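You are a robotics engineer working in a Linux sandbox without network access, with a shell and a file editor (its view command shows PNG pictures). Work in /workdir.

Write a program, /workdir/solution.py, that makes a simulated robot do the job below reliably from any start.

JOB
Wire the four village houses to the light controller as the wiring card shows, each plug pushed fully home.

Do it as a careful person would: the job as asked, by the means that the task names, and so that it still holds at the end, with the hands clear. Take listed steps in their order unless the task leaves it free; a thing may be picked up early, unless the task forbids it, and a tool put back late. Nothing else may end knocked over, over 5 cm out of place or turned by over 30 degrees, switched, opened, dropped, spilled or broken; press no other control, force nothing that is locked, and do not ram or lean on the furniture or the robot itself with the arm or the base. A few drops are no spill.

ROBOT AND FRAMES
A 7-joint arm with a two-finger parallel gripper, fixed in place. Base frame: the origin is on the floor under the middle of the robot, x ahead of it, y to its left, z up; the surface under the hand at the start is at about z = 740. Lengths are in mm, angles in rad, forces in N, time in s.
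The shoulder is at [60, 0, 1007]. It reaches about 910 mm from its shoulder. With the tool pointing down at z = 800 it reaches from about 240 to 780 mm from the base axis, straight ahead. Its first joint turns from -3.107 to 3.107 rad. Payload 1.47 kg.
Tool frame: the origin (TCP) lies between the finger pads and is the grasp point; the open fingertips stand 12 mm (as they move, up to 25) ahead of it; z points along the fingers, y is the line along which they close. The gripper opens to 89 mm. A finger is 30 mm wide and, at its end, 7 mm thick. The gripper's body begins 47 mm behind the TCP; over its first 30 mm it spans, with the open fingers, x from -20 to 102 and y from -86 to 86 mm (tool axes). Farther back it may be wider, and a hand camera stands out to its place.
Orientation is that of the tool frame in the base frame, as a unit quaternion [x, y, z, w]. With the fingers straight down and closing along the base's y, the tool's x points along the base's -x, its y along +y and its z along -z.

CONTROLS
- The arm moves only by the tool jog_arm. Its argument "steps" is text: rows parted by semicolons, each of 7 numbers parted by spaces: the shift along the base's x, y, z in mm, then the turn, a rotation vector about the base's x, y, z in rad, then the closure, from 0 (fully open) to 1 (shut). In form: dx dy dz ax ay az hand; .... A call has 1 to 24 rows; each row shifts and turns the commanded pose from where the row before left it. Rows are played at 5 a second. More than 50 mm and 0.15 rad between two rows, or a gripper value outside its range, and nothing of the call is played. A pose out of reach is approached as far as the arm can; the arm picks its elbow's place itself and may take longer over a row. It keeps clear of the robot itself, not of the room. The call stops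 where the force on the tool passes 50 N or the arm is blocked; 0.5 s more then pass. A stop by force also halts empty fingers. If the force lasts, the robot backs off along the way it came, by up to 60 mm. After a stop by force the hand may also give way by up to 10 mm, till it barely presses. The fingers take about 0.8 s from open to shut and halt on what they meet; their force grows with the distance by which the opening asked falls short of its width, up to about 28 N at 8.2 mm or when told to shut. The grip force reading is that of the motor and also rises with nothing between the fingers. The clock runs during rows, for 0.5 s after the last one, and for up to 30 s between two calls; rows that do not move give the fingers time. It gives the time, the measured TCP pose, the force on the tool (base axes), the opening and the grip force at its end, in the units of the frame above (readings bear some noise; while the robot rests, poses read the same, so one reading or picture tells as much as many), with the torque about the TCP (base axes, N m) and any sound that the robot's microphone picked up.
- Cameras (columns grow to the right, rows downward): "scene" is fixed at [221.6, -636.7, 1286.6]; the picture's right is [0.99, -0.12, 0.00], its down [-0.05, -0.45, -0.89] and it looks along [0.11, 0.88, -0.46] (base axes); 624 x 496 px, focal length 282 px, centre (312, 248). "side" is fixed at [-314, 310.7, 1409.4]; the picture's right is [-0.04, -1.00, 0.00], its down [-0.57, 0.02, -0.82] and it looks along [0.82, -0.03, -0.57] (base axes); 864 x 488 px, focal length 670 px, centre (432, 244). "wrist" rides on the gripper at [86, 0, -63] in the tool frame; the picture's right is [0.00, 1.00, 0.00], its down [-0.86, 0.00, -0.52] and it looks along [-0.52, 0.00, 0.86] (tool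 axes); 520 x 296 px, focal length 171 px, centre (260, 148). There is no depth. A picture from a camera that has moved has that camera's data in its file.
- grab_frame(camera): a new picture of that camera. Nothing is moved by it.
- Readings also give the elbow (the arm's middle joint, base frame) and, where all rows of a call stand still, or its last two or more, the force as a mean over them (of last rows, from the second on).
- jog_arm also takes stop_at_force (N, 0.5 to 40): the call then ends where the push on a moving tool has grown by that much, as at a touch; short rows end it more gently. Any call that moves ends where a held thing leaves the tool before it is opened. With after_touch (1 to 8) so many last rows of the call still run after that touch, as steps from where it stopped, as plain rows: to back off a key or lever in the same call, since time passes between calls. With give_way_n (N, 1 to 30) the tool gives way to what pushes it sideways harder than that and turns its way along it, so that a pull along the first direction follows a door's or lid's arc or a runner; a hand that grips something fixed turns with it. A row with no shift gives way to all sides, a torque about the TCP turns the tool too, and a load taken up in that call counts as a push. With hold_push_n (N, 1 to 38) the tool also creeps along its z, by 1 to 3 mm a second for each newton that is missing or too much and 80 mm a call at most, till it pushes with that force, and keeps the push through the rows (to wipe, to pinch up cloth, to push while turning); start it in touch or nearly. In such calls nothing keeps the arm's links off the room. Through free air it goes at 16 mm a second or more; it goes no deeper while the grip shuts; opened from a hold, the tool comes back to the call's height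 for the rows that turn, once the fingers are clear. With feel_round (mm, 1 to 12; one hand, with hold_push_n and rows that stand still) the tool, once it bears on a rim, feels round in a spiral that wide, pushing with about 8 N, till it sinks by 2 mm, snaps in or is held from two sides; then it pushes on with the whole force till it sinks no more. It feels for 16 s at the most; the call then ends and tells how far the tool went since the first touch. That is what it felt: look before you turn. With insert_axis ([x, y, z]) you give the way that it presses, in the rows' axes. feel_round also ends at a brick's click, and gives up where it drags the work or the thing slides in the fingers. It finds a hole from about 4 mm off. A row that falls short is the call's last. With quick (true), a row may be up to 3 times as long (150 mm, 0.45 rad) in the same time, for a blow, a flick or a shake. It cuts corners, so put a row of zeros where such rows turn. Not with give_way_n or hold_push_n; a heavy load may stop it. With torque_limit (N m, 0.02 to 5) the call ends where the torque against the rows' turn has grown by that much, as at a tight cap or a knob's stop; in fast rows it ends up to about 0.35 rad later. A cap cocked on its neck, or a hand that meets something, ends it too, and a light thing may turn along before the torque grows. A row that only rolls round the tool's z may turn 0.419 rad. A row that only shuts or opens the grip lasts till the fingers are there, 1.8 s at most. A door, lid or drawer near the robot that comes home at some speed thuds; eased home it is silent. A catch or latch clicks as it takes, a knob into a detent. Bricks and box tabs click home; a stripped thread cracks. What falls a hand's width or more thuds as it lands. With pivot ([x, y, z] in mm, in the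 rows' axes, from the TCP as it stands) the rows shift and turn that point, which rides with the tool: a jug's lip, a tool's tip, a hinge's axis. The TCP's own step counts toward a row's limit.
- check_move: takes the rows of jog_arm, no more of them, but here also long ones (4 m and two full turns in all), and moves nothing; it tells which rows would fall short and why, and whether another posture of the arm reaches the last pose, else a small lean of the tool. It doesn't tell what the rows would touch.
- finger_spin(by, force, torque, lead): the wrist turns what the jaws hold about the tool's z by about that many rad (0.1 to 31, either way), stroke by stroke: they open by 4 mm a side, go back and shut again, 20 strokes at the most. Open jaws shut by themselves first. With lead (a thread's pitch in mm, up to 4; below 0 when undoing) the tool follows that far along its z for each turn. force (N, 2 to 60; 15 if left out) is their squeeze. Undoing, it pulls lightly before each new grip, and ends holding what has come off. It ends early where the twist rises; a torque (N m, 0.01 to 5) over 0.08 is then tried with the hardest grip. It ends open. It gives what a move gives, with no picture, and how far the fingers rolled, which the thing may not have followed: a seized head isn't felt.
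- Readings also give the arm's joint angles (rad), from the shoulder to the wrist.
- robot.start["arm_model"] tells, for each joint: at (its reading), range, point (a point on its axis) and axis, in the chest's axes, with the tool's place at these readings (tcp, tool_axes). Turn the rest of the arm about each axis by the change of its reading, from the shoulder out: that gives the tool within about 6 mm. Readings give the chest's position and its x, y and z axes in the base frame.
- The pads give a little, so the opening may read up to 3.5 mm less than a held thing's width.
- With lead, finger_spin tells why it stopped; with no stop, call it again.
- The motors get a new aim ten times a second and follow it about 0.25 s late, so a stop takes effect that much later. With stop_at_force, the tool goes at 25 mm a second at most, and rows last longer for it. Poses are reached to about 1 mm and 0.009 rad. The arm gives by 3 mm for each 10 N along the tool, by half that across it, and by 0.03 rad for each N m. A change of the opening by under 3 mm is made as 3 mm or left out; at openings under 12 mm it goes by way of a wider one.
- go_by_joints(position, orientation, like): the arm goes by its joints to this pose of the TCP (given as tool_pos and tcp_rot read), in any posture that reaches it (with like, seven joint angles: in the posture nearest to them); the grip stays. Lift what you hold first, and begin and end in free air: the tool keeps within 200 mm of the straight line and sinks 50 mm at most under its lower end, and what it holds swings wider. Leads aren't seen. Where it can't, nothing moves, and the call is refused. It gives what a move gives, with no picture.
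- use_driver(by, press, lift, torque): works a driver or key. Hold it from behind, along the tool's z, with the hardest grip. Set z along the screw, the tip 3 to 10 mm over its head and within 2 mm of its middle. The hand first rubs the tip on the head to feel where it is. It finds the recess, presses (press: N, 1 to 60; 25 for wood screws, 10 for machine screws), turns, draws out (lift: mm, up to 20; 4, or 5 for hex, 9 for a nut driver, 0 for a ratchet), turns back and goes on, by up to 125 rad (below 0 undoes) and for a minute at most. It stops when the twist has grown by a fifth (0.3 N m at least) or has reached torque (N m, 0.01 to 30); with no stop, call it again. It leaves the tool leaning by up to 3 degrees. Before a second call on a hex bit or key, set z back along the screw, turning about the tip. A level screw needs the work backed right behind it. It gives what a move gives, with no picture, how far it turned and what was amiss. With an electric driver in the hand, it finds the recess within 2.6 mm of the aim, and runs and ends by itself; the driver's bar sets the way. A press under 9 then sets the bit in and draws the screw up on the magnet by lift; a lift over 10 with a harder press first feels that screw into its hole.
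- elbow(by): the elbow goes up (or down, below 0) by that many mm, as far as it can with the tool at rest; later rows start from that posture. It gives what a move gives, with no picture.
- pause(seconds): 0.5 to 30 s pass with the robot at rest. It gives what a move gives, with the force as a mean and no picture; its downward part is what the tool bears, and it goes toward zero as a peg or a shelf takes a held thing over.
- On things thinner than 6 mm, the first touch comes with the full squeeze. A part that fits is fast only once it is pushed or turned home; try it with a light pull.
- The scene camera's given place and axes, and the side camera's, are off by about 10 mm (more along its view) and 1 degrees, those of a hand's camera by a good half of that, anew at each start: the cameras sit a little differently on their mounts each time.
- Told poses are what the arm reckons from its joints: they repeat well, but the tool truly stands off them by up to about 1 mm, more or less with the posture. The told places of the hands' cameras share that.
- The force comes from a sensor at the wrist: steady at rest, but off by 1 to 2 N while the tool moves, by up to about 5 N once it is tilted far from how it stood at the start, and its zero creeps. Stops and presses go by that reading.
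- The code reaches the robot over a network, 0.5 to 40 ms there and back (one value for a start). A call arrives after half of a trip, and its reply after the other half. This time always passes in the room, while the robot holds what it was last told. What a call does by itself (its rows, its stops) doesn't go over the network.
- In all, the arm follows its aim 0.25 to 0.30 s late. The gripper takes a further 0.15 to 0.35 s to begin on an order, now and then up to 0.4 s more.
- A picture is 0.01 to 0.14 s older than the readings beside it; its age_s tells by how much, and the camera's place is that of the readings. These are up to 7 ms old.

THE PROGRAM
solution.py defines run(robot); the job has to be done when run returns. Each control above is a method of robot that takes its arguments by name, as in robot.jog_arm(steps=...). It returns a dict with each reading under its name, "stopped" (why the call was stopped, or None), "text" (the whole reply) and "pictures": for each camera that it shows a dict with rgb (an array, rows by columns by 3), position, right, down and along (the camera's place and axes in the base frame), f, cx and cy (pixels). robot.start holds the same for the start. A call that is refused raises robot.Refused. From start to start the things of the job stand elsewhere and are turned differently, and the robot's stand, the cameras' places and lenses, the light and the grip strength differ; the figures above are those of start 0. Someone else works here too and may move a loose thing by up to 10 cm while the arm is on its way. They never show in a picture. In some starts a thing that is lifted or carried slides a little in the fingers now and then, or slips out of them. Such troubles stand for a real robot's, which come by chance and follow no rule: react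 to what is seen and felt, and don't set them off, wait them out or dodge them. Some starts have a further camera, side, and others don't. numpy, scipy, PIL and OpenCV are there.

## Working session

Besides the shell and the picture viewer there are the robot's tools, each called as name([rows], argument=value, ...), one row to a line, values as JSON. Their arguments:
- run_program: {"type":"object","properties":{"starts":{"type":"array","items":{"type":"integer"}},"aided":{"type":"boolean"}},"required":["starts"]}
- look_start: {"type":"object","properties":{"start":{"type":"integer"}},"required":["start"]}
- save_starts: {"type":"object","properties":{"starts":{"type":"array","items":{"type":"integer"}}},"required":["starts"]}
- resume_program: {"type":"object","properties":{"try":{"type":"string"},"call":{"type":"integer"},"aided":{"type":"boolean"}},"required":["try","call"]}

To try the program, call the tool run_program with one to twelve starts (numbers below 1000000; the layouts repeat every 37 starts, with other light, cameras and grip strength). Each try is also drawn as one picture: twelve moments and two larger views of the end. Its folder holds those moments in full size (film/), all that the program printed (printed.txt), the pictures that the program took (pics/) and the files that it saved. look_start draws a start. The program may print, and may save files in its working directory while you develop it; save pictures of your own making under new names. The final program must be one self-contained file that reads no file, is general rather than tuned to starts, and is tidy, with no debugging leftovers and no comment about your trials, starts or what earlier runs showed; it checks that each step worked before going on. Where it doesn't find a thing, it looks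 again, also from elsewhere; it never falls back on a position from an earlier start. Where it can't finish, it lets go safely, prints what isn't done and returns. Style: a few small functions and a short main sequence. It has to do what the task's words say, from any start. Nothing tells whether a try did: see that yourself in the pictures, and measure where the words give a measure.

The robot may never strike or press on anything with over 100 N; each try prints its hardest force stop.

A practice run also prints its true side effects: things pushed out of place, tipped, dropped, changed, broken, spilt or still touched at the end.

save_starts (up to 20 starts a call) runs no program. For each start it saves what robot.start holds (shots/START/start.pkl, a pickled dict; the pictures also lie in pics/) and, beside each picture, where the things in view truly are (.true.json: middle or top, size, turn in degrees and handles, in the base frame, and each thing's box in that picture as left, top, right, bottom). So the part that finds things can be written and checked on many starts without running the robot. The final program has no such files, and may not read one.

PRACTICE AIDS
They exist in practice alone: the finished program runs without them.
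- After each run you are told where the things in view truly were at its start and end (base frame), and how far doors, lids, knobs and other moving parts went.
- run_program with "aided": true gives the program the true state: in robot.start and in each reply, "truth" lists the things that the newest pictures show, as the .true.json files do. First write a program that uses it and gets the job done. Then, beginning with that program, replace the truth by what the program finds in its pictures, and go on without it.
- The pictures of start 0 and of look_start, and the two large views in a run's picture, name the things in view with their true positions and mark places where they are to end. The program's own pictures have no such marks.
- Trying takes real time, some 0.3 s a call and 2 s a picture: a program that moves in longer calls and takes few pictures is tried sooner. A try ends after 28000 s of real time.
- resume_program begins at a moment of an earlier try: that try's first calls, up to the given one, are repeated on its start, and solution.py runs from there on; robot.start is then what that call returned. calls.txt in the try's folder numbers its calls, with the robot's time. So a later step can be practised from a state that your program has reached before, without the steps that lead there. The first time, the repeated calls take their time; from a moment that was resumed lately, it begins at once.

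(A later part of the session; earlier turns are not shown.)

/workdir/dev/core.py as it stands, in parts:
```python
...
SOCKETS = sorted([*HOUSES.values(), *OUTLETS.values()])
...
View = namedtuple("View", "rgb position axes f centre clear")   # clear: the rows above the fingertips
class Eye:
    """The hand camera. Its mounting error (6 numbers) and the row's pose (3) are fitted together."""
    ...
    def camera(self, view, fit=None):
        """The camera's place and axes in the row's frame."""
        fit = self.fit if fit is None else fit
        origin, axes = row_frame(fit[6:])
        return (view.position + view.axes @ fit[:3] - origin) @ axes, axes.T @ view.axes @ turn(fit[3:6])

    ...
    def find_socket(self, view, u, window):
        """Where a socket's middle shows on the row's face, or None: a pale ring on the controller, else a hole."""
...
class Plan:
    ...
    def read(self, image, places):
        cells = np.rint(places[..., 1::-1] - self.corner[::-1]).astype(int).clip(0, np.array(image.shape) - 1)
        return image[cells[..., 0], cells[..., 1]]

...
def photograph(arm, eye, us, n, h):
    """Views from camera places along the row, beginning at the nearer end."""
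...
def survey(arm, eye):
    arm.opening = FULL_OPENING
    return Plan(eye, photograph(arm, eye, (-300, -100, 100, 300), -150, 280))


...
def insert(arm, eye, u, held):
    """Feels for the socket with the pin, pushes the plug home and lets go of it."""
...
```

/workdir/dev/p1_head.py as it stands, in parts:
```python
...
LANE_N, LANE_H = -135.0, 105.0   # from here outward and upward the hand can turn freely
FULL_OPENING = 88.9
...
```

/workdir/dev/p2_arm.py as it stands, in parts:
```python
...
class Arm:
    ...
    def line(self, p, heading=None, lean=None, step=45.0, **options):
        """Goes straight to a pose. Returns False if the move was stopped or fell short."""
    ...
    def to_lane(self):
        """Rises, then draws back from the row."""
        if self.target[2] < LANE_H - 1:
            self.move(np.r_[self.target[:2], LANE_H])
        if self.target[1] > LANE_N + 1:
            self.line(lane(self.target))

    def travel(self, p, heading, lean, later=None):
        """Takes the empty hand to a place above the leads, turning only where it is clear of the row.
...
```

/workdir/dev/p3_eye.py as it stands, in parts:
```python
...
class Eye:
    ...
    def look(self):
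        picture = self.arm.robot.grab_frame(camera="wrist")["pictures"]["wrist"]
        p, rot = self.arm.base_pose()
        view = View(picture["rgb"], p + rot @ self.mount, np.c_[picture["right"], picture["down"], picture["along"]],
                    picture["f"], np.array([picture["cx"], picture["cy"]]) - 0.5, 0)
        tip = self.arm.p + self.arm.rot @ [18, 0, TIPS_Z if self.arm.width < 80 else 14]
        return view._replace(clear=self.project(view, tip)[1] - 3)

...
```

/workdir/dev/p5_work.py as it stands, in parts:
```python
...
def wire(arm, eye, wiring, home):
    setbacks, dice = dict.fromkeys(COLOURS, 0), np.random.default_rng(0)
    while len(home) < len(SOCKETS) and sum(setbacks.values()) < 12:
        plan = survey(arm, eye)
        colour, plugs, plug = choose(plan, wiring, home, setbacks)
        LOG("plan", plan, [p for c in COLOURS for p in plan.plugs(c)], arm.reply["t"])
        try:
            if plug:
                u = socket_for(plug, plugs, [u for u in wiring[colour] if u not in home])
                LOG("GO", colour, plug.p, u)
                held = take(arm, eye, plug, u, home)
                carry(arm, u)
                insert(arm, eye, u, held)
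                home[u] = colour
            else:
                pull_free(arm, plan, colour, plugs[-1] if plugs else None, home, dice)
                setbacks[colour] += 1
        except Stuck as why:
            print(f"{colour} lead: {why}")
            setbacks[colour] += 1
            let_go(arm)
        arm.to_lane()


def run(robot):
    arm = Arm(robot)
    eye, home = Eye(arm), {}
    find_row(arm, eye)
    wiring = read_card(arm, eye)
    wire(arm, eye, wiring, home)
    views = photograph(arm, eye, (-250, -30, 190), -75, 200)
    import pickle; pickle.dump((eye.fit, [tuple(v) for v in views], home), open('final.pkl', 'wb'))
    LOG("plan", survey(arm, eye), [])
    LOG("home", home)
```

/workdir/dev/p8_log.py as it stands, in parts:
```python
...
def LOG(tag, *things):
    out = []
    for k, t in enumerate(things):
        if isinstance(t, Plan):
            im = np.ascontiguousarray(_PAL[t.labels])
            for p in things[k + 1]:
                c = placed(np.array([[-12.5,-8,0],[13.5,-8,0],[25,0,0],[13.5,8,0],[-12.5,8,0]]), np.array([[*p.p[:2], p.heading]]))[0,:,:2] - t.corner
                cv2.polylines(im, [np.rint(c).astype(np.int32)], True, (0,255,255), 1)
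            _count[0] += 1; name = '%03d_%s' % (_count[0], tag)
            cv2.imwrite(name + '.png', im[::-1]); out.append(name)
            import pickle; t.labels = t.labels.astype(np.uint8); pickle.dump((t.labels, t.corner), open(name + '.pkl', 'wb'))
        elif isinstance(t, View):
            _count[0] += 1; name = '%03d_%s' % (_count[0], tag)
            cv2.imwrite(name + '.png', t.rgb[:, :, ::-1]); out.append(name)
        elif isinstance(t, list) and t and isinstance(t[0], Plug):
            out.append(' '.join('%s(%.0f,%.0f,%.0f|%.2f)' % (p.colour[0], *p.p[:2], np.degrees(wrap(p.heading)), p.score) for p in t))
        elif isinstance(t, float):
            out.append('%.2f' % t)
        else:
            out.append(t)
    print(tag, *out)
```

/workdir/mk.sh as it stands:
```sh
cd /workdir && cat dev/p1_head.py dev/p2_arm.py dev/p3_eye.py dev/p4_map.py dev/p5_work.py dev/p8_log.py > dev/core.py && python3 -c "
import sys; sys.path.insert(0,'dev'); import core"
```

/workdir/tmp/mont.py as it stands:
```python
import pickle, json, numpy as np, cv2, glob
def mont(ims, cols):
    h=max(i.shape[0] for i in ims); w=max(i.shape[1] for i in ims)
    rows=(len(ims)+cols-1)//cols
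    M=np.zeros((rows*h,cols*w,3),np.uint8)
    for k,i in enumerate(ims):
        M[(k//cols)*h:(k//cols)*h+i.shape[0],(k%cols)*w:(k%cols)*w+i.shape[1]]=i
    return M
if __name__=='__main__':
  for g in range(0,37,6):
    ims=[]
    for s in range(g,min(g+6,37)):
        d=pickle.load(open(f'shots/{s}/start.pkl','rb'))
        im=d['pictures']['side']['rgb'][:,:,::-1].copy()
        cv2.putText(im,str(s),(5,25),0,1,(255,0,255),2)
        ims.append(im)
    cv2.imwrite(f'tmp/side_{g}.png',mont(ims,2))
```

run_program(starts=[57,39], aided=true)

```text
start 57: the program ran to its end; ended at 515 s after 379 calls; force stops 0; side effects: none; picture: runs/015_start57/film.png
truly, at the start (base frame, mm): white lead middle [103.0, 449.0, 742.0]; white plug middle [181.0, 318.0, 746.0], turned 39.0 degrees; white plug middle [216.0, 346.0, 746.0], turned 39.0 degrees; green lead middle [422.0, 119.0, 742.0]; green plug middle [283.0, 181.0, 746.0], turned 58.0 degrees; green plug middle [306.0, 219.0, 746.0], turned 58.0 degrees; red lead middle [188.0, 430.0, 742.0]; red plug middle [288.0, 310.0, 746.0], turned 67.0 degrees; red plug middle [305.0, 351.0, 746.0], turned 67.0 degrees; blue lead middle [542.0, 168.0, 742.0]; blue plug middle [406.0, 235.0, 746.0], turned 55.0 degrees; blue plug middle [431.0, 272.0, 746.0], turned 55.0 degrees
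truly, at the end (base frame, mm): white lead middle [261.0, 363.0, 755.0]; white plug middle [448.0, 368.0, 780.0], turned 135.0 degrees; white plug middle [268.0, 548.0, 780.0], turned 136.0 degrees; green lead middle [336.0, 285.0, 758.0]; green plug middle [349.0, 466.0, 780.0], turned -44.0 degrees; green plug middle [513.0, 303.0, 780.0], turned -45.0 degrees; red lead middle [405.0, 251.0, 762.0]; red plug middle [579.0, 236.0, 780.0], turned 134.0 degrees; red plug middle [416.0, 400.0, 780.0], turned 135.0 degrees; blue lead middle [525.0, 167.0, 769.0]; blue plug middle [480.0, 335.0, 780.0], turned 135.0 degrees; blue plug middle [661.0, 155.0, 780.0], turned -45.0 degrees
90)
gripped 12.90 [ 0.5 -0.7 -0.6] [ 0.5 -0.2  0.7] 28.10
turn by 1.69
inhand 016_inhand 12.90 [1.093, 0.386, 0.176, 2.066, -0.218, 0.6, -2.505]
  push -22.32 [ 0.1 -0.4 -0.1] 
  push -19.95 [-0.1 -1.4 -0.4] 
  push -17.97 [-0.  -3.7  0.9] 
  push -16.38 [-0.2 -5.4  0.5] 
  push -13.89 [ 2.  -8.2  1.7] 
  push -11.35 [ 1.3 -8.8  1.5] SNAP
  push -11.37 [  1.3 -14.2   2.6] 
outcome home 0 0
plan 017_plan w(-178,-236,-8|0.89) g(-7,-261,-167|0.90) g(-17,-218,-168|0.82) 307.10
GO white [-178.1 -236.3    6.4] -23.00
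close 018_close w(-177,-236,-7|0.82)
gripped 12.90 [ 0.4 -0.3 -0.2] [-0.1 -0.6  0.6] 28.20
turn by 1.70
inhand 019_inhand 12.90 [2.681, -0.681, -1.888, 2.229, -0.967, 0.792, -2.512]
  push -21.58 [-0.4 -0.1  0. ] 
  push -19.48 [ 0.1 -2.3 -1.3] 
  push -17.57 [ 0.3 -6.2  1. ] 
  push -16.20 [  1.2 -10.7   3. ] 
  push -15.26 [  0.2 -14.1   3.6] 
  push -11.70 [  0.5 -13.1   1.1] SNAP
  push -11.25 [  0.  -17.    1.2] 
outcome home 0 0
plan 020_plan g(-7,-261,-166|0.92) g(-17,-218,-167|0.86) 365.50
GO green [  -7.2 -261.2    6.4] -163.00
close 021_close g(-9,-261,-167|0.89)
gripped 12.90 [ 1.2 -0.2  0.3] [ 0.1 -0.2  0.4] 27.50
turn by -1.79
inhand 022_inhand 12.90 [-1.007, -0.576, 2.037, 2.194, 0.773, 0.698, 2.868]
  push -22.84 [-0.4 -0.1 -0.1] 
  push -21.00 [ 0.6 -2.8  0.4] 
  push -19.49 [ 1.4 -6.8  2.3] 
  push -18.29 [ 0.8 -9.5  2.7] 
  push -17.34 [  1.  -14.3   3. ] 
  push -16.29 [  0.9 -19.2   4.5] 
  push -13.10 [  0.7 -17.3   1.5] SNAP
  push -12.46 [  0.8 -22.9   3.8] 
  push -12.53 [  0.8 -26.6   3.7] 
outcome home 0 0
plan 023_plan b(275,-4,89|0.55) g(-16,-204,179|0.83) 425.10
PULL green [ -15.8 -204.1    6.4] [  52. -228.    2.] 46.00 [ 120. -240.]
cable 3.30 [  52.8 -230.8   26.8] [-0.3  0.1  1.1]
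plan 024_plan g(71,-170,108|0.91) 456.00
GO green [  70.6 -170.4    6.4] 69.00
close 025_close g(71,-169,107|0.87)
gripped 12.90 [-0.2  0.2  0. ] [-0.6 -0.5  0.7] 27.70
turn by -0.30
inhand 026_inhand 12.90 [0.642, 0.258, -0.08, 2.255, 0.086, 0.517, 2.848]
  push -22.15 [ 0.1 -0.1 -0.4] 
  push -20.80 [-0.8 -3.5  0.6] 
  push -19.29 [-0.7 -6.8  1.4] 
  push -17.83 [ -0.6 -11.3   3.5] 
  push -17.25 [ -0.1 -14.6   4.4] 
  push -16.76 [ -0.4 -17.5   3.9] 
  push -13.37 [ -0.6 -15.7   1.5] SNAP
  push -12.42 [ -0.5 -19.8   2. ] 
  push -12.45 [ -0.6 -25.4   4.8] 
outcome home 0 0
plan 027_plan []
home {278.0: 'blue', 23.0: 'blue', -69.0: 'red', 163.0: 'red', -278.0: 'white', -23.0: 'white', -163.0: 'green', 69.0: 'green'}
real s 774 calls 379

start 39: the program ran to its end; ended at 623 s after 438 calls; force stops 0; side effects: none; picture: runs/015_start39/film.png
truly, at the start (base frame, mm): white lead middle [175.0, 286.0, 742.0]; white plug middle [295.0, 191.0, 746.0], turned 60.0 degrees; white plug middle [317.0, 228.0, 746.0], turned 60.0 degrees; green lead middle [537.0, 84.0, 742.0]; green plug middle [385.0, 103.0, 746.0], turned 74.0 degrees; green plug middle [397.0, 146.0, 746.0], turned 74.0 degrees; red lead middle [249.0, 351.0, 742.0]; red plug middle [389.0, 291.0, 746.0], turned 75.0 degrees; red plug middle [401.0, 333.0, 746.0], turned 75.0 degrees; blue lead middle [714.0, 45.0, 743.0]; blue plug middle [616.0, 143.0, 746.0], turned 57.0 degrees; blue plug middle [640.0, 180.0, 746.0], turned 57.0 degrees
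truly, at the end (base frame, mm): white lead middle [333.0, 291.0, 756.0]; white plug middle [519.0, 297.0, 780.0], turned 135.0 degrees; white plug middle [338.0, 477.0, 780.0], turned 136.0 degrees; green lead middle [406.0, 213.0, 756.0]; green plug middle [420.0, 396.0, 780.0], turned -45.0 degrees; green plug middle [584.0, 232.0, 780.0], turned -46.0 degrees; red lead middle [481.0, 159.0, 761.0]; red plug middle [650.0, 165.0, 780.0], turned 135.0 degrees; red plug middle [486.0, 329.0, 779.0], turned 136.0 degrees; blue lead middle [545.0, 93.0, 754.0]; blue plug middle [551.0, 264.0, 780.0], turned -45.0 degrees; blue plug middle [731.0, 84.0, 780.0], turned -46.0 degrees; scrap tray middle [-7.0, 714.0, 760.0], turned -45.0 degrees
gripped 12.70 [-0.2 -0.2  0.3] [-0.6  0.1  0.1] 27.60
turn by 1.35
inhand 018_inhand 12.70 [1.676, 0.34, -0.595, 2.213, 0.293, 0.55, -3.051]
  push -20.88 [-0.2 -0.1  0. ] 
  push -19.84 [-0.3 -2.1  0.1] 
  push -18.31 [ 0.1 -4.5  0.1] 
  push -16.86 [-0.  -7.9  1.7] 
  push -15.28 [  1.3 -13.6   4. ] 
  push -12.17 [  0.6 -11.    1.8] SNAP
  push -11.51 [  0.9 -15.6   2.5] 
  push -11.32 [  0.2 -21.3   4.8] 
outcome home 0 0
plan 019_plan w(-34,-238,21|0.90) g(-1,-205,-151|0.91) g(21,-238,-155|0.81) 406.50
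GO white [ -34.3 -237.8    6.4] -23.00
close 020_close w(-33,-237,24|0.86)
gripped 12.70 [0.6 0.1 0.2] [-0.5 -0.1 -0.3] 28.20
turn by 1.15
inhand 021_inhand 12.70 [2.557, -0.637, -1.977, 2.187, -0.859, 0.744, -2.791]
  push -22.31 [ 0.1 -0.   0. ] 
  push -20.09 [-0.5 -2.9 -0.3] 
  push -18.84 [-0.1 -5.3  1. ] 
  push -17.31 [ -0.4 -10.5   3.2] 
  push -16.27 [ -0.1 -14.3   3.1] 
  push -12.93 [ -0.  -11.2   0.1] SNAP
  push -12.27 [  0.1 -18.2   3. ] 
  push -12.06 [  0.3 -23.1   3.1] 
outcome home 0 0
plan 022_plan b(234,-130,48|0.56) g(22,-237,-154|0.88) g(6,-201,-151|0.71) 459.80
GO green [   5.5 -200.6    6.4] 69.00
close 023_close g(2,-204,-150|0.83)
gripped 12.70 [-0.5  0.2  0.4] [-0.5 -0.1  0.2] 28.10
turn by -2.09
inhand 024_inhand 13.20 [1.457, 0.826, -1.227, 2.037, 1.072, 0.96, 2.026]
  push -24.10 [-1.8 -6.2  2.1] 
  push -22.99 [-2.5 -9.7  3.5] 
  push -22.51 [ -2.3 -12.    3. ] 
  push -21.71 [ -2.1 -16.1   2.6] 
  push -20.62 [ -2.4 -19.2   2.2] 
  push -16.90 [ -1.2 -16.8   1.2] SNAP
  push -16.81 [ -1.6 -22.6   1.5] 
outcome home 0 0
plan 025_plan r(-63,-5,83|0.57) 515.30
PULL green [  14.  -244.     6.4] [ 142.  -186.     0.4] 480.00 [  20. -135.]
cable 3.20 [ 138.9 -187.4   27.4] [-0.6 -0.1  0. ]
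plan 026_plan g(-78,-218,-138|0.81) 553.60
GO green [ -78.2 -218.2    6.4] -163.00
close 027_close g(-78,-220,-138|0.92)
gripped 13.60 [0.3 0.1 0.5] [-0.1 -0.1  0.4] 28.10
turn by -2.30
inhand 028_inhand 13.60 [-1.333, -0.4, 2.183, 2.274, 0.59, 0.581, 2.78]
  push -22.04 [-0.6 -0.1 -0.8] 
  push -20.62 [-1.3 -3.5  1.2] 
  push -18.91 [-0.6 -7.7  2.6] 
  push -18.30 [ -0.4 -11.7   3.3] 
  push -17.23 [ -0.6 -15.6   3.5] 
  push -16.39 [ -0.7 -19.4   3.8] 
  push -12.86 [  0.3 -17.4   0.7] SNAP
  push -12.02 [ -0.2 -23.1   3.6] 
  push -11.84 [ -0.5 -27.4   2.5] 
outcome home 0 0
plan 029_plan []
home {23.0: 'blue', 278.0: 'blue', -69.0: 'red', 163.0: 'red', -278.0: 'white', -23.0: 'white', 69.0: 'green', -163.0: 'green'}
real s 1115 calls 438
```

View /workdir/runs/015_start39/film.png

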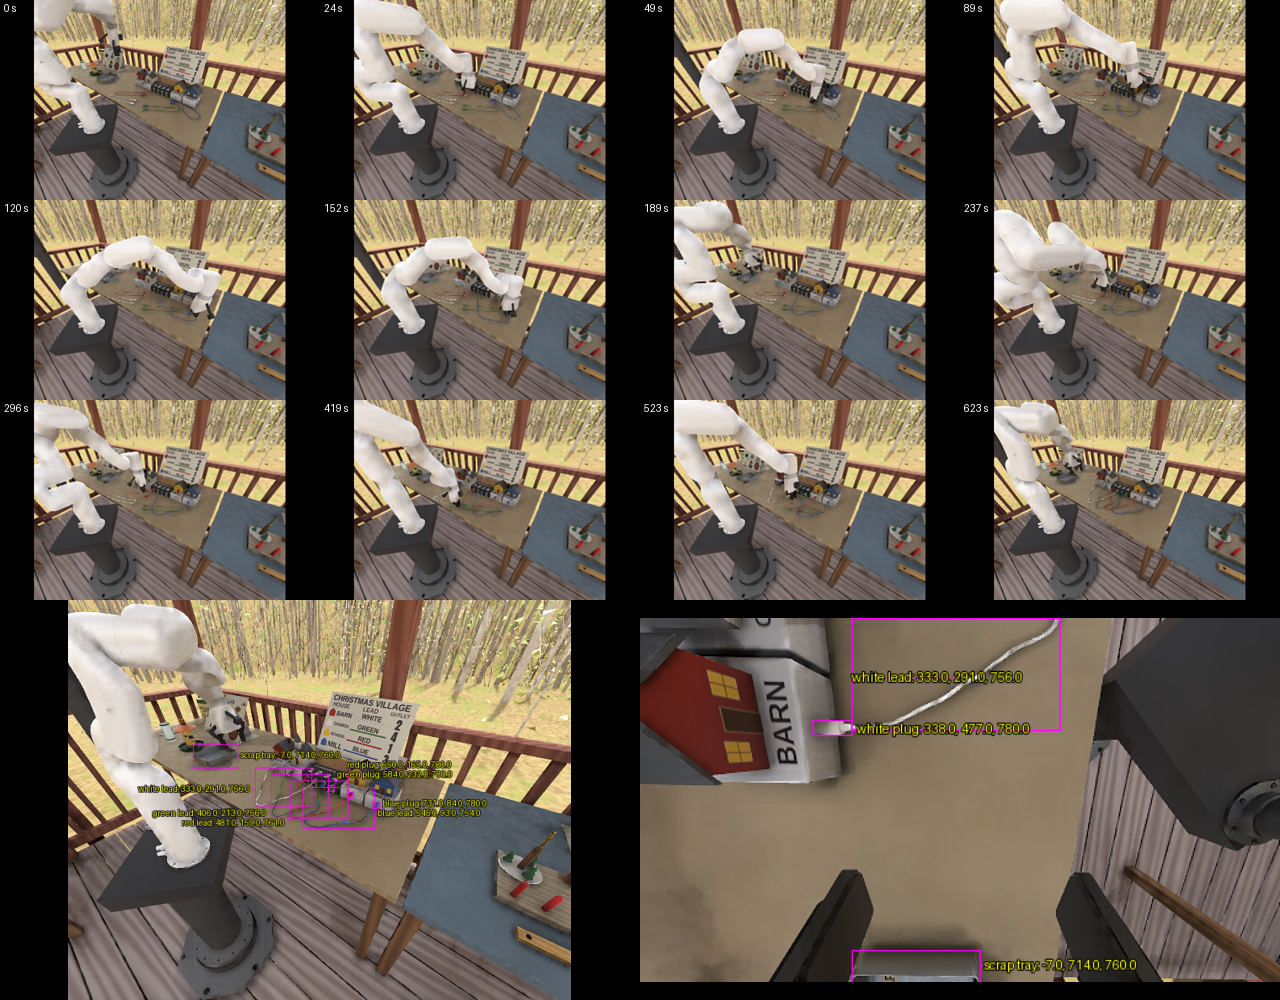

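```bash
cd /workdir; grep -v "  push" runs/015_start39/printed.txt | cut -c1-260; cat tmp/calls.py tmp/plans.py
```

```text
card 001_card [('red', 'white', 2), ('white', 'green', 4), ('yellow', 'red', 1), ('blue', 'blue', 3)]
plan 002_plan b(156,-54,-170|0.92) b(146,-11,-169|0.82) r(-133,-73,30|0.90) r(-111,-110,31|0.88) w(-107,-248,12|0.92) w(-118,-205,13|0.93) g(-1,-206,-150|0.91) g(18,-245,-151|0.87) 39.60
GO blue [155.8 -54.1   6.4] 23.00
close 003_close b(154,-54,-169|0.89)
gripped 12.70 [-0.3  0.   0.8] [0.  0.  0.2] 27.90
turn by -1.76
inhand 004_inhand 13.20 [1.14, 0.389, -0.693, 2.173, 0.504, 0.607, 2.44]
outcome home 0 0
plan 005_plan b(145,-11,166|0.82) r(-111,-111,31|0.90) r(-133,-73,30|0.90) w(-106,-248,12|0.92) w(-117,-205,13|0.92) g(19,-245,-150|0.92) g(-2,-207,-150|0.82) 96.50
PULL blue [144.8 -11.1   6.4] [216.  -40.    2.6] 48.00 [ 380. -135.]
cable 3.20 [218.6 -41.9  27.6] [-0.2  0.4 -0.1]
plan 006_plan b(306,-94,128|0.92) b(12,-6,92|0.56) r(-133,-73,30|0.89) r(-111,-110,30|0.86) w(-118,-205,13|0.94) w(-106,-248,12|0.89) g(18,-246,-150|0.93) g(-2,-207,-151|0.84) 135.80
GO blue [305.9 -93.6   6.4] 278.00
close 007_close b(305,-93,130|0.94)
gripped 13.60 [-0.3 -0.4  0.7] [-0.6  0.1  0. ] 27.80
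turn by -0.69
inhand 008_inhand 13.60 [0.593, 0.822, -0.721, 1.539, 0.737, 0.963, 1.988]
outcome home 0 0
plan 009_plan b(233,-130,44|0.56) r(-112,-110,30|0.90) r(-134,-73,30|0.90) w(-118,-205,13|0.94) w(-107,-248,12|0.91) g(-2,-206,-151|0.90) g(19,-245,-151|0.90) 189.50
GO red [-134.   -73.     6.4] -69.00
close 010_close r(-132,-71,29|0.86)
gripped 12.70 [0.2 0.6 1.4] [-0.1 -0.1 -0.1] 27.60
turn by 1.05
inhand 011_inhand 12.70 [2.712, -0.496, -2.065, 2.243, -0.724, 0.646, -2.772]
outcome home 0 0
plan 012_plan r(-97,-110,66|0.78) r(-102,-100,18|0.60) w(-105,-247,12|0.90) w(-115,-205,18|0.89) g(19,-243,-150|0.91) g(-1,-205,-149|0.91) 249.50
PULL red [ -97.4 -110.     6.4] [-131.  -110.     0.4] 34.00 [-160. -150.]
cable 2.80 [-133.9 -111.1   27.2] [-0.6 -0.2 -0.1]
red lead: a move was stopped: stopped in row 1: the force on the tool changed by as much as was asked; the commanded pose now lies on the row's line, as far along as the tool got
plan 013_plan r(-78,-102,71|0.83) w(-106,-247,12|0.92) w(-116,-204,18|0.86) g(19,-244,-150|0.93) g(-1,-205,-151|0.89) 284.10
GO red [ -78.  -102.     6.4] 163.00
close 014_close r(-79,-103,72|0.88)
gripped 12.70 [0.1 1.  0.5] [-0.4  0.1  0.1] 28.10
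turn by 0.31
inhand 015_inhand 12.70 [0.984, 0.686, -0.885, 1.874, 0.808, 0.852, 2.042]
outcome home 0 0
plan 016_plan b(13,-6,-96|0.58) b(229,-137,48|0.58) w(-117,-204,12|0.93) w(-36,-239,22|0.88) g(-2,-206,-150|0.92) g(20,-240,-153|0.81) 347.60
GO white [-117.1 -203.8    6.4] -278.00
close 017_close w(-115,-202,13|0.92)
gripped 12.70 [-0.2 -0.2  0.3] [-0.6  0.1  0.1] 27.60
turn by 1.35
inhand 018_inhand 12.70 [1.676, 0.34, -0.595, 2.213, 0.293, 0.55, -3.051]
outcome home 0 0
plan 019_plan w(-34,-238,21|0.90) g(-1,-205,-151|0.91) g(21,-238,-155|0.81) 406.50
GO white [ -34.3 -237.8    6.4] -23.00
close 020_close w(-33,-237,24|0.86)
gripped 12.70 [0.6 0.1 0.2] [-0.5 -0.1 -0.3] 28.20
turn by 1.15
inhand 021_inhand 12.70 [2.557, -0.637, -1.977, 2.187, -0.859, 0.744, -2.791]
outcome home 0 0
plan 022_plan b(234,-130,48|0.56) g(22,-237,-154|0.88) g(6,-201,-151|0.71) 459.80
GO green [   5.5 -200.6    6.4] 69.00
close 023_close g(2,-204,-150|0.83)
gripped 12.70 [-0.5  0.2  0.4] [-0.5 -0.1  0.2] 28.10
turn by -2.09
inhand 024_inhand 13.20 [1.457, 0.826, -1.227, 2.037, 1.072, 0.96, 2.026]
outcome home 0 0
plan 025_plan r(-63,-5,83|0.57) 515.30
PULL green [  14.  -244.     6.4] [ 142.  -186.     0.4] 480.00 [  20. -135.]
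cable 3.20 [ 138.9 -187.4   27.4] [-0.6 -0.1  0. ]
plan 026_plan g(-78,-218,-138|0.81) 553.60
GO green [ -78.2 -218.2    6.4] -163.00
close 027_close g(-78,-220,-138|0.92)
gripped 13.60 [0.3 0.1 0.5] [-0.1 -0.1  0.4] 28.10
turn by -2.30
inhand 028_inhand 13.60 [-1.333, -0.4, 2.183, 2.274, 0.59, 0.581, 2.78]
outcome home 0 0
plan 029_plan []
home {23.0: 'blue', 278.0: 'blue', -69.0: 'red', 163.0: 'red', -278.0: 'white', -23.0: 'white', 69.0: 'green', -163.0: 'green'}
real s 1115 calls 438
import pickle,sys,numpy as np
np.set_printoptions(precision=2,suppress=True,linewidth=200)
L=pickle.load(open(f'runs/{sys.argv[1]}/calls.pkl','rb'))
a=int(sys.argv[2]) if len(sys.argv)>2 else 0; b=int(sys.argv[3]) if len(sys.argv)>3 else len(L)
for i,(n,kw,r) in list(enumerate(L))[a:b]:
    if isinstance(r,str): print(i+1,n,'REFUSED',{k:np.round(v,2).tolist() for k,v in kw.items() if k!='steps'},r); continue
    if n=='grab_frame': print(i+1,n); continue
    s=''
    if 'like' in kw: s='like-q %.2f'%np.abs(np.array(kw['like'])-r['joint angles']).max()
    if 'steps' in kw: s='%dx[%s] %s'%(kw['steps'].count(';')+1,' '.join('%.2f'%float(x) for x in kw['steps'].split(';')[0].split()),{k:v for k,v in kw.items() if k!='steps'})
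    print(i+1,n,'t',r.get('t'),np.array(r['tool_pos']),np.array(r['joint angles']),'F',r['ft_force'],'w',r['grip_width'],s,r['stopped'] or '')
import sys,glob,cv2,numpy as np; sys.path.insert(0,'/workdir/tmp')
from mont import mont
fs=sorted(glob.glob(f'runs/{sys.argv[1]}/*_{sys.argv[2]}.png')); fs=[f for f in fs if f.split('/')[-1][0].isdigit()]
sc=float(sys.argv[3]) if len(sys.argv)>3 else 0.6; cols=int(sys.argv[4]) if len(sys.argv)>4 else 2
if len(sys.argv)>5: fs=fs[int(sys.argv[5]):int(sys.argv[6])]
ims=[]
for f in fs:
    im=cv2.resize(cv2.imread(f),None,fx=sc,fy=sc,interpolation=cv2.INTER_AREA if sc<1 else cv2.INTER_CUBIC); cv2.putText(im,f.split('/')[-1][:3],(3,14),0,.5,(255,0,255),1); ims.append(cv2.copyMakeBorder(im,0,3,0,3,cv2.BORDER_CONSTANT))
cv2.imwrite('tmp/a.png',mont(ims,cols))
```

```bash
cd /workdir && python3 tmp/plans.py 015_start39 plan 0.6 2 && python3 - <<'E'
import pickle,numpy as np,collections
for r in ['015_start57','015_start39']:
    L=pickle.load(open(f'runs/{r}/calls.pkl','rb'))
    d=collections.defaultdict(list)
    for n,kw,x in L:
        if isinstance(x,dict): d[n+('_sf' if 'stop_at_force' in kw else '')].append(x['real'])
    print({k:(len(v),round(sum(v))) for k,v in d.items()})
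E
```

```text
{'jog_arm': (254, 375), 'grab_frame': (66, 28), 'elbow': (18, 11), 'jog_arm_sf': (39, 337), 'go_by_joints': (2, 4)}
{'jog_arm': (283, 541), 'grab_frame': (74, 31), 'elbow': (30, 22), 'jog_arm_sf': (49, 491), 'go_by_joints': (2, 4)}
```

View /workdir/tmp/a.png

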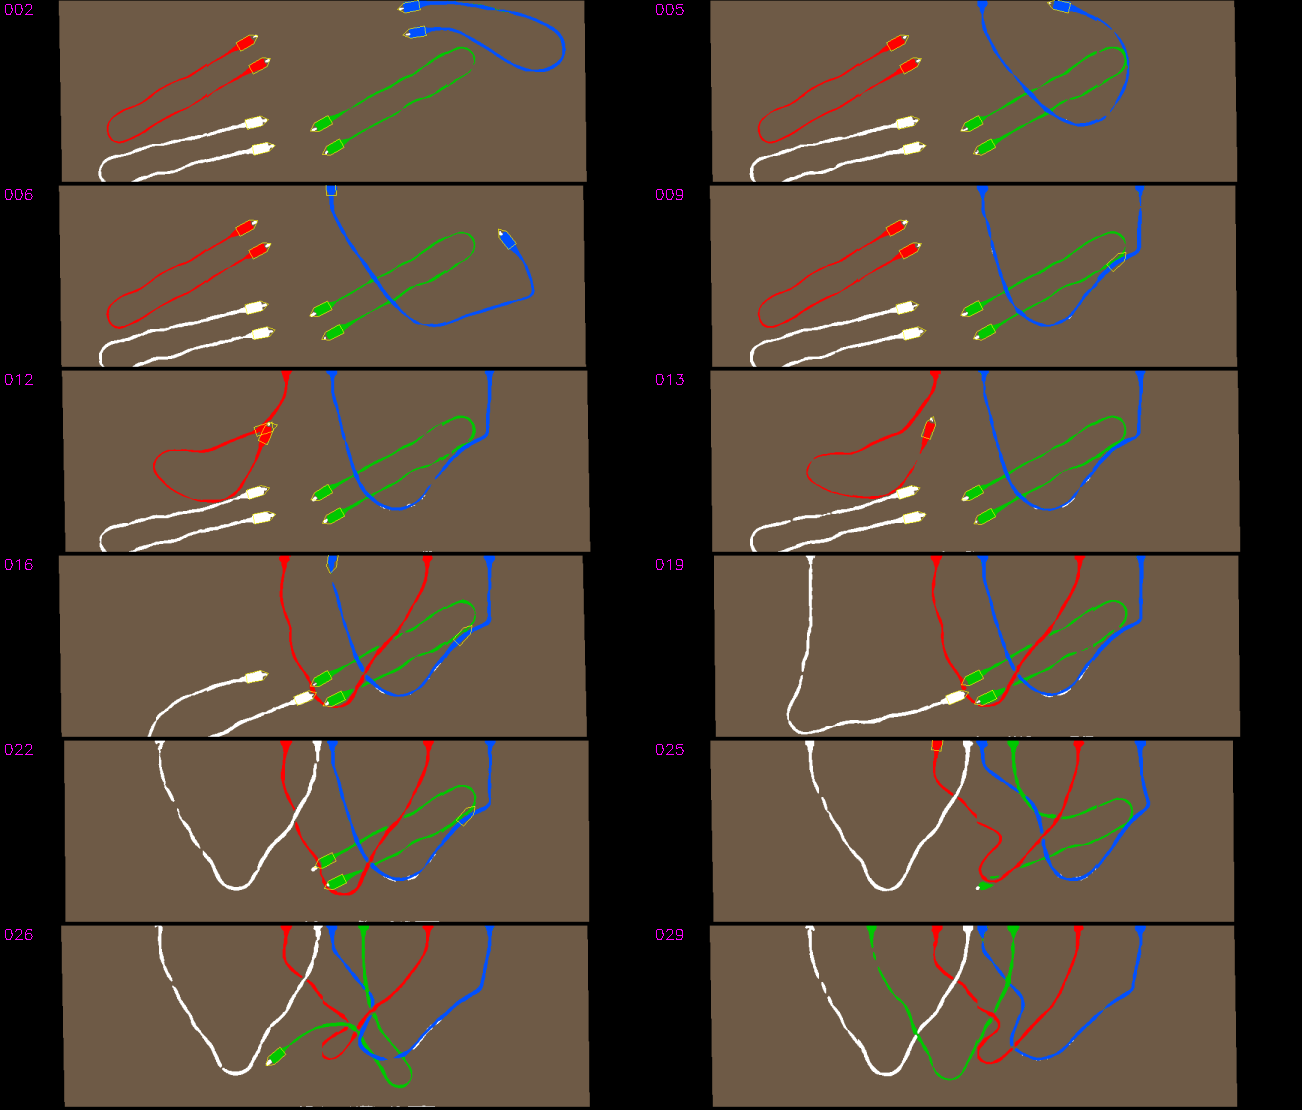

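```bash
cd /workdir && cat tmp/mont.py; cat > tmp/fin.py <<'E'
import sys,pickle,numpy as np,cv2
sys.path.insert(0,'dev'); sys.path.insert(0,'tmp')
from core import *
from mont import mont
ims=[]
for r in sys.argv[1:]:
    fit,views,home=pickle.load(open(f'runs/{r}/final.pkl','rb'))
    eye=Eye.__new__(Eye); eye.fit=fit
    for v in views:
        v=View(*v); im=v.rgb[:,:,::-1].copy()
        print(r,eye.camera(v)[0],[ (u,eye.find_socket(v,u,4) is not None) for u in SOCKETS])
        ims.append(im)
cv2.imwrite('tmp/a.png',mont(ims,3))
E
python3 tmp/fin.py 015_start57 015_start39
```

```text
import pickle, json, numpy as np, cv2, glob
def mont(ims, cols):
    h=max(i.shape[0] for i in ims); w=max(i.shape[1] for i in ims)
    rows=(len(ims)+cols-1)//cols
    M=np.zeros((rows*h,cols*w,3),np.uint8)
    for k,i in enumerate(ims):
        M[(k//cols)*h:(k//cols)*h+i.shape[0],(k%cols)*w:(k%cols)*w+i.shape[1]]=i
    return M
if __name__=='__main__':
  for g in range(0,37,6):
    ims=[]
    for s in range(g,min(g+6,37)):
        d=pickle.load(open(f'shots/{s}/start.pkl','rb'))
        im=d['pictures']['side']['rgb'][:,:,::-1].copy()
        cv2.putText(im,str(s),(5,25),0,1,(255,0,255),2)
        ims.append(im)
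    cv2.imwrite(f'tmp/side_{g}.png',mont(ims,2))
015_start57 [185.9 -82.2 195.7] [(-278.0, False), (-163.0, False), (-69.0, False), (-23.0, False), (23.0, False), (69.0, False), (163.0, False), (278.0, False)]
015_start57 [-34.2 -81.6 196.3] [(-278.0, False), (-163.0, False), (-69.0, False), (-23.0, False), (23.0, False), (69.0, False), (163.0, False), (278.0, False)]
015_start57 [-255.2  -81.9  195.3] [(-278.0, False), (-163.0, False), (-69.0, False), (-23.0, False), (23.0, False), (69.0, False), (163.0, False), (278.0, False)]
015_start39 [-246.5  -71.1  186.7] [(-278.0, False), (-163.0, False), (-69.0, False), (-23.0, False), (23.0, False), (69.0, False), (163.0, False), (278.0, False)]
015_start39 [-25.5 -72.1 186.7] [(-278.0, False), (-163.0, False), (-69.0, False), (-23.0, False), (23.0, False), (69.0, False), (163.0, False), (278.0, False)]
015_start39 [192.9 -72.2 186.5] [(-278.0, False), (-163.0, False), (-69.0, False), (-23.0, False), (23.0, False), (69.0, False), (163.0, False), (278.0, False)]
```

View /workdir/tmp/a.png

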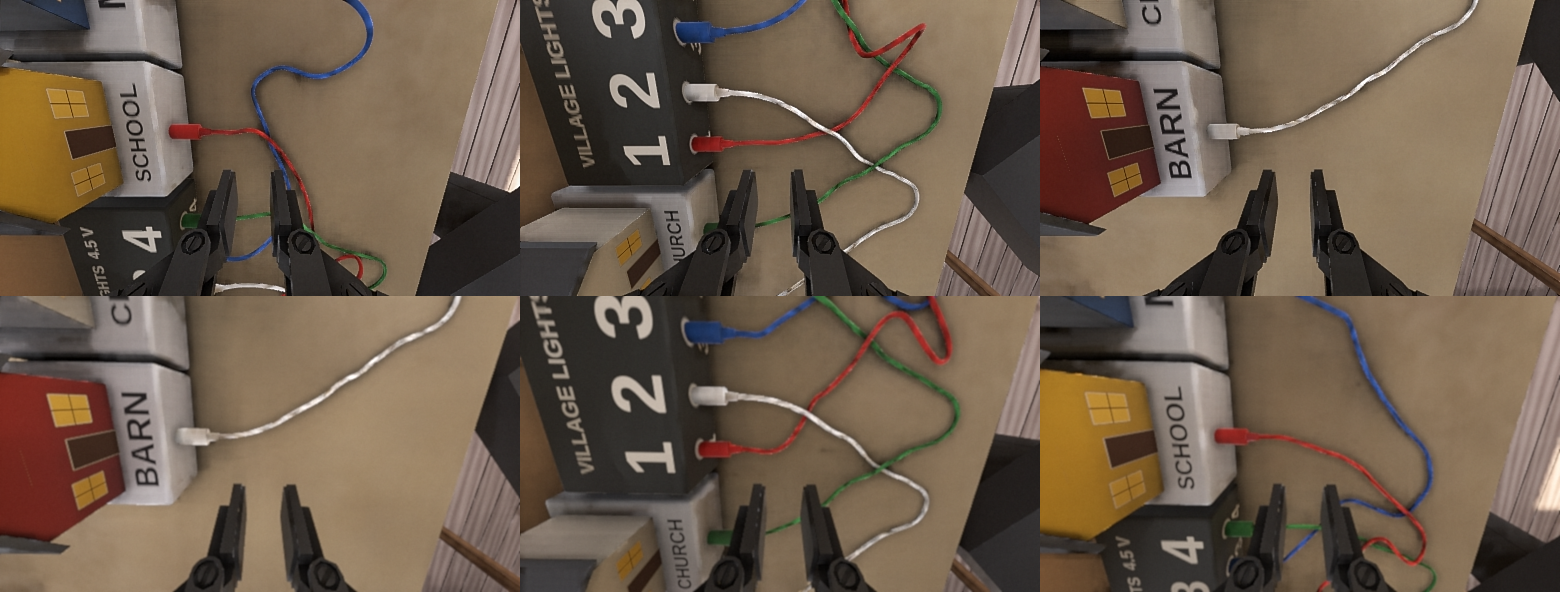

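```bash
cd /workdir && python3 - <<'E'
import pickle,numpy as np
L=pickle.load(open('runs/015_start39/calls.pkl','rb'))
for n,kw,r in L[-30:]:
    if isinstance(r,dict) and 'truth' in r: last=r
print(last['truth'])
print([ (n, 'truth' in r) for n,kw,r in L[-8:]])
print(L[-3][2].get('text'))
E
ls runs/015_start39 | head -80 | tr '\n' ' '; ls runs/015_start39/pics | head -5; cat runs/015_start39/calls.txt | head -5
```

```text
[{'name': 'white lead', 'centre': [333.0, 291.0, 756.0], 'corners': [[281.0, 209.0, 742.0], [504.0, 282.0, 780.0], [324.0, 462.0, 780.0], [252.0, 239.0, 742.0]], 'top_z': 780.0}, {'name': 'white plug', 'centre': [519.0, 297.0, 780.0], 'size': [14.0, 14.0, 46.0], 'yaw': 135.0, 'tilt': 90, 'foot_top_z': [771.0, 789.0]}, {'name': 'white plug', 'centre': [338.0, 477.0, 780.0], 'size': [14.0, 14.0, 46.0], 'yaw': 136.0, 'tilt': 90, 'foot_top_z': [771.0, 789.0]}, {'name': 'green lead', 'centre': [406.0, 213.0, 756.0], 'corners': [[352.0, 128.0, 742.0], [569.0, 217.0, 780.0], [405.0, 381.0, 780.0], [323.0, 157.0, 742.0]], 'top_z': 780.0}, {'name': 'green plug', 'centre': [420.0, 396.0, 780.0], 'size': [14.0, 14.0, 46.0], 'yaw': -45.0, 'tilt': 90, 'foot_top_z': [771.0, 789.0]}, {'name': 'green plug', 'centre': [584.0, 232.0, 780.0], 'size': [14.0, 14.0, 46.0], 'yaw': -46.0, 'tilt': 91, 'foot_top_z': [770.0, 789.0]}, {'name': 'red lead', 'centre': [481.0, 159.0, 761.0], 'corners': [[438.0, 100.0, 746.0], [635.0, 151.0, 780.0], [471.0, 314.0, 779.0], [395.0, 120.0, 752.0]], 'top_z': 780.0}, {'name': 'red plug', 'centre': [650.0, 165.0, 780.0], 'size': [14.0, 14.0, 46.0], 'yaw': 135.0, 'tilt': 91, 'foot_top_z': [771.0, 789.0]}, {'name': 'red plug', 'centre': [486.0, 329.0, 779.0], 'size': [14.0, 14.0, 46.0], 'yaw': 136.0, 'tilt': 92, 'foot_top_z': [770.0, 789.0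]}, {'name': 'blue lead', 'centre': [545.0, 93.0, 754.0], 'corners': [[651.0, 27.0, 761.0], [717.0, 70.0, 780.0], [537.0, 249.0, 780.0], [445.0, 98.0, 742.0]], 'top_z': 780.0}, {'name': 'blue plug', 'centre': [551.0, 264.0, 780.0], 'size': [14.0, 14.0, 46.0], 'yaw': -45.0, 'tilt': 90, 'foot_top_z': [770.0, 789.0]}, {'name': 'blue plug', 'centre': [731.0, 84.0, 780.0], 'size': [14.0, 14.0, 46.0], 'yaw': -46.0, 'tilt': 90, 'foot_top_z': [770.0, 790.0]}, {'name': 'scrap tray', 'centre': [-7.0, 714.0, 760.0], 'size': [170.0, 180.0, 40.0], 'yaw': -45.0, 'tilt': 0, 'foot_top_z': [740.0, 780.0]}]
[('jog_arm', True), ('grab_frame', True), ('jog_arm', True), ('grab_frame', True), ('elbow', True), ('jog_arm', True), ('grab_frame', True), ('elbow', True)]
t: 621.9
tool_pos: [181.6, 441.7, 933.7]
tcp_rot: [0.914, -0.376, 0.138, 0.058]
ft_force: [0.7, 0.5, 0.1]
moment: [-0.07, 0.1, -0.02]
grip_width: 88.8
grasp_force: 0.1
joint angles: [0.789, 0.162, 0.663, 1.965, -0.349, 1.262, 2.381]
elbow: [99.2, 85.2, 1288.9]
joints allow a turn about the tool's z of: [0.698, -5.934]
chest position: [0.0, -0.0, 1007.0]
chest axes: [[1.0, 0.0001, 0.0], [-0.0001, 1.0, 0.0], [0.0, 0.0, 1.0]]
001_card.png 002_plan.pkl 002_plan.png 003_close.pkl 003_close.png 004_inhand.png 005_plan.pkl 005_plan.png 006_plan.pkl 006_plan.png 007_close.pkl 007_close.png 008_inhand.png 009_plan.pkl 009_plan.png 010_close.pkl 010_close.png 011_inhand.png 012_plan.pkl 012_plan.png 013_plan.pkl 013_plan.png 014_close.pkl 014_close.png 015_inhand.png 016_plan.pkl 016_plan.png 017_close.pkl 017_close.png 018_inhand.png 019_plan.pkl 019_plan.png 020_close.pkl 020_close.png 021_inhand.png 022_plan.pkl 022_plan.png 023_close.pkl 023_close.png 024_inhand.png 025_plan.pkl 025_plan.png 026_plan.pkl 026_plan.png 027_close.pkl 027_close.png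 028_inhand.png 029_plan.pkl 029_plan.png calls.pkl calls.txt film film.png final.pkl pics printed.txt solution.py 000_scene.json
000_scene.png
000_side.json
000_side.png
000_wrist.json
1 0.8 s jog_arm
2 2.6 s jog_arm
3 2.6 s grab_frame
4 5.5 s jog_arm
5 5.5 s grab_frame
```

```bash
cd /workdir && python3 - <<'E'
import re
s=open('dev/p8_log.py').read()
s=s.replace("    print(tag, *out)\n","    with open('log.txt', 'a') as f: print(tag, *out, file=f)\n")
open('dev/p8_log.py','w').write(s)
s=open('dev/p5_work.py').read()
s=s.replace("""    views = photograph(arm, eye, (-250, -30, 190), -75, 200)
""","""    views = []
    arm.opening = FULL_OPENING
    for u in sorted((-220, 0, 220), reverse=bool(arm.p[0] > 0)):
        arm.travel(np.array([u, LANE_N, LANE_H]), -np.pi / 2, -0.45)
        arm.line(np.array([u, -100, LANE_H]))
        views.append(eye.look())
""")
s=s.replace("""            print(f"{colour} lead: {why}")
""","""            print(f"{colour} lead: {why}")
            LOG("STUCK", colour, why, arm.p, arm.force, arm.width, arm.reply["t"])
""")
s=s.replace("""    LOG("plan", survey(arm, eye), [])
""","""    arm.to_lane()
    LOG("plan", survey(arm, eye), [])
""")
open('dev/p5_work.py','w').write(s)
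E
sh mk.sh; tail -22 dev/p5_work.py; tail -3 dev/p8_log.py
```

```text
            LOG("STUCK", colour, why, arm.p, arm.force, arm.width, arm.reply["t"])
            setbacks[colour] += 1
            let_go(arm)
        arm.to_lane()


def run(robot):
    arm = Arm(robot)
    eye, home = Eye(arm), {}
    find_row(arm, eye)
    wiring = read_card(arm, eye)
    wire(arm, eye, wiring, home)
    views = []
    arm.opening = FULL_OPENING
    for u in sorted((-220, 0, 220), reverse=bool(arm.p[0] > 0)):
        arm.travel(np.array([u, LANE_N, LANE_H]), -np.pi / 2, -0.45)
        arm.line(np.array([u, -100, LANE_H]))
        views.append(eye.look())
    import pickle; pickle.dump((eye.fit, [tuple(v) for v in views], home), open('final.pkl', 'wb'))
    arm.to_lane()
    LOG("plan", survey(arm, eye), [])
    LOG("home", home)
        else:
            out.append(t)
    with open('log.txt', 'a') as f: print(tag, *out, file=f)
```

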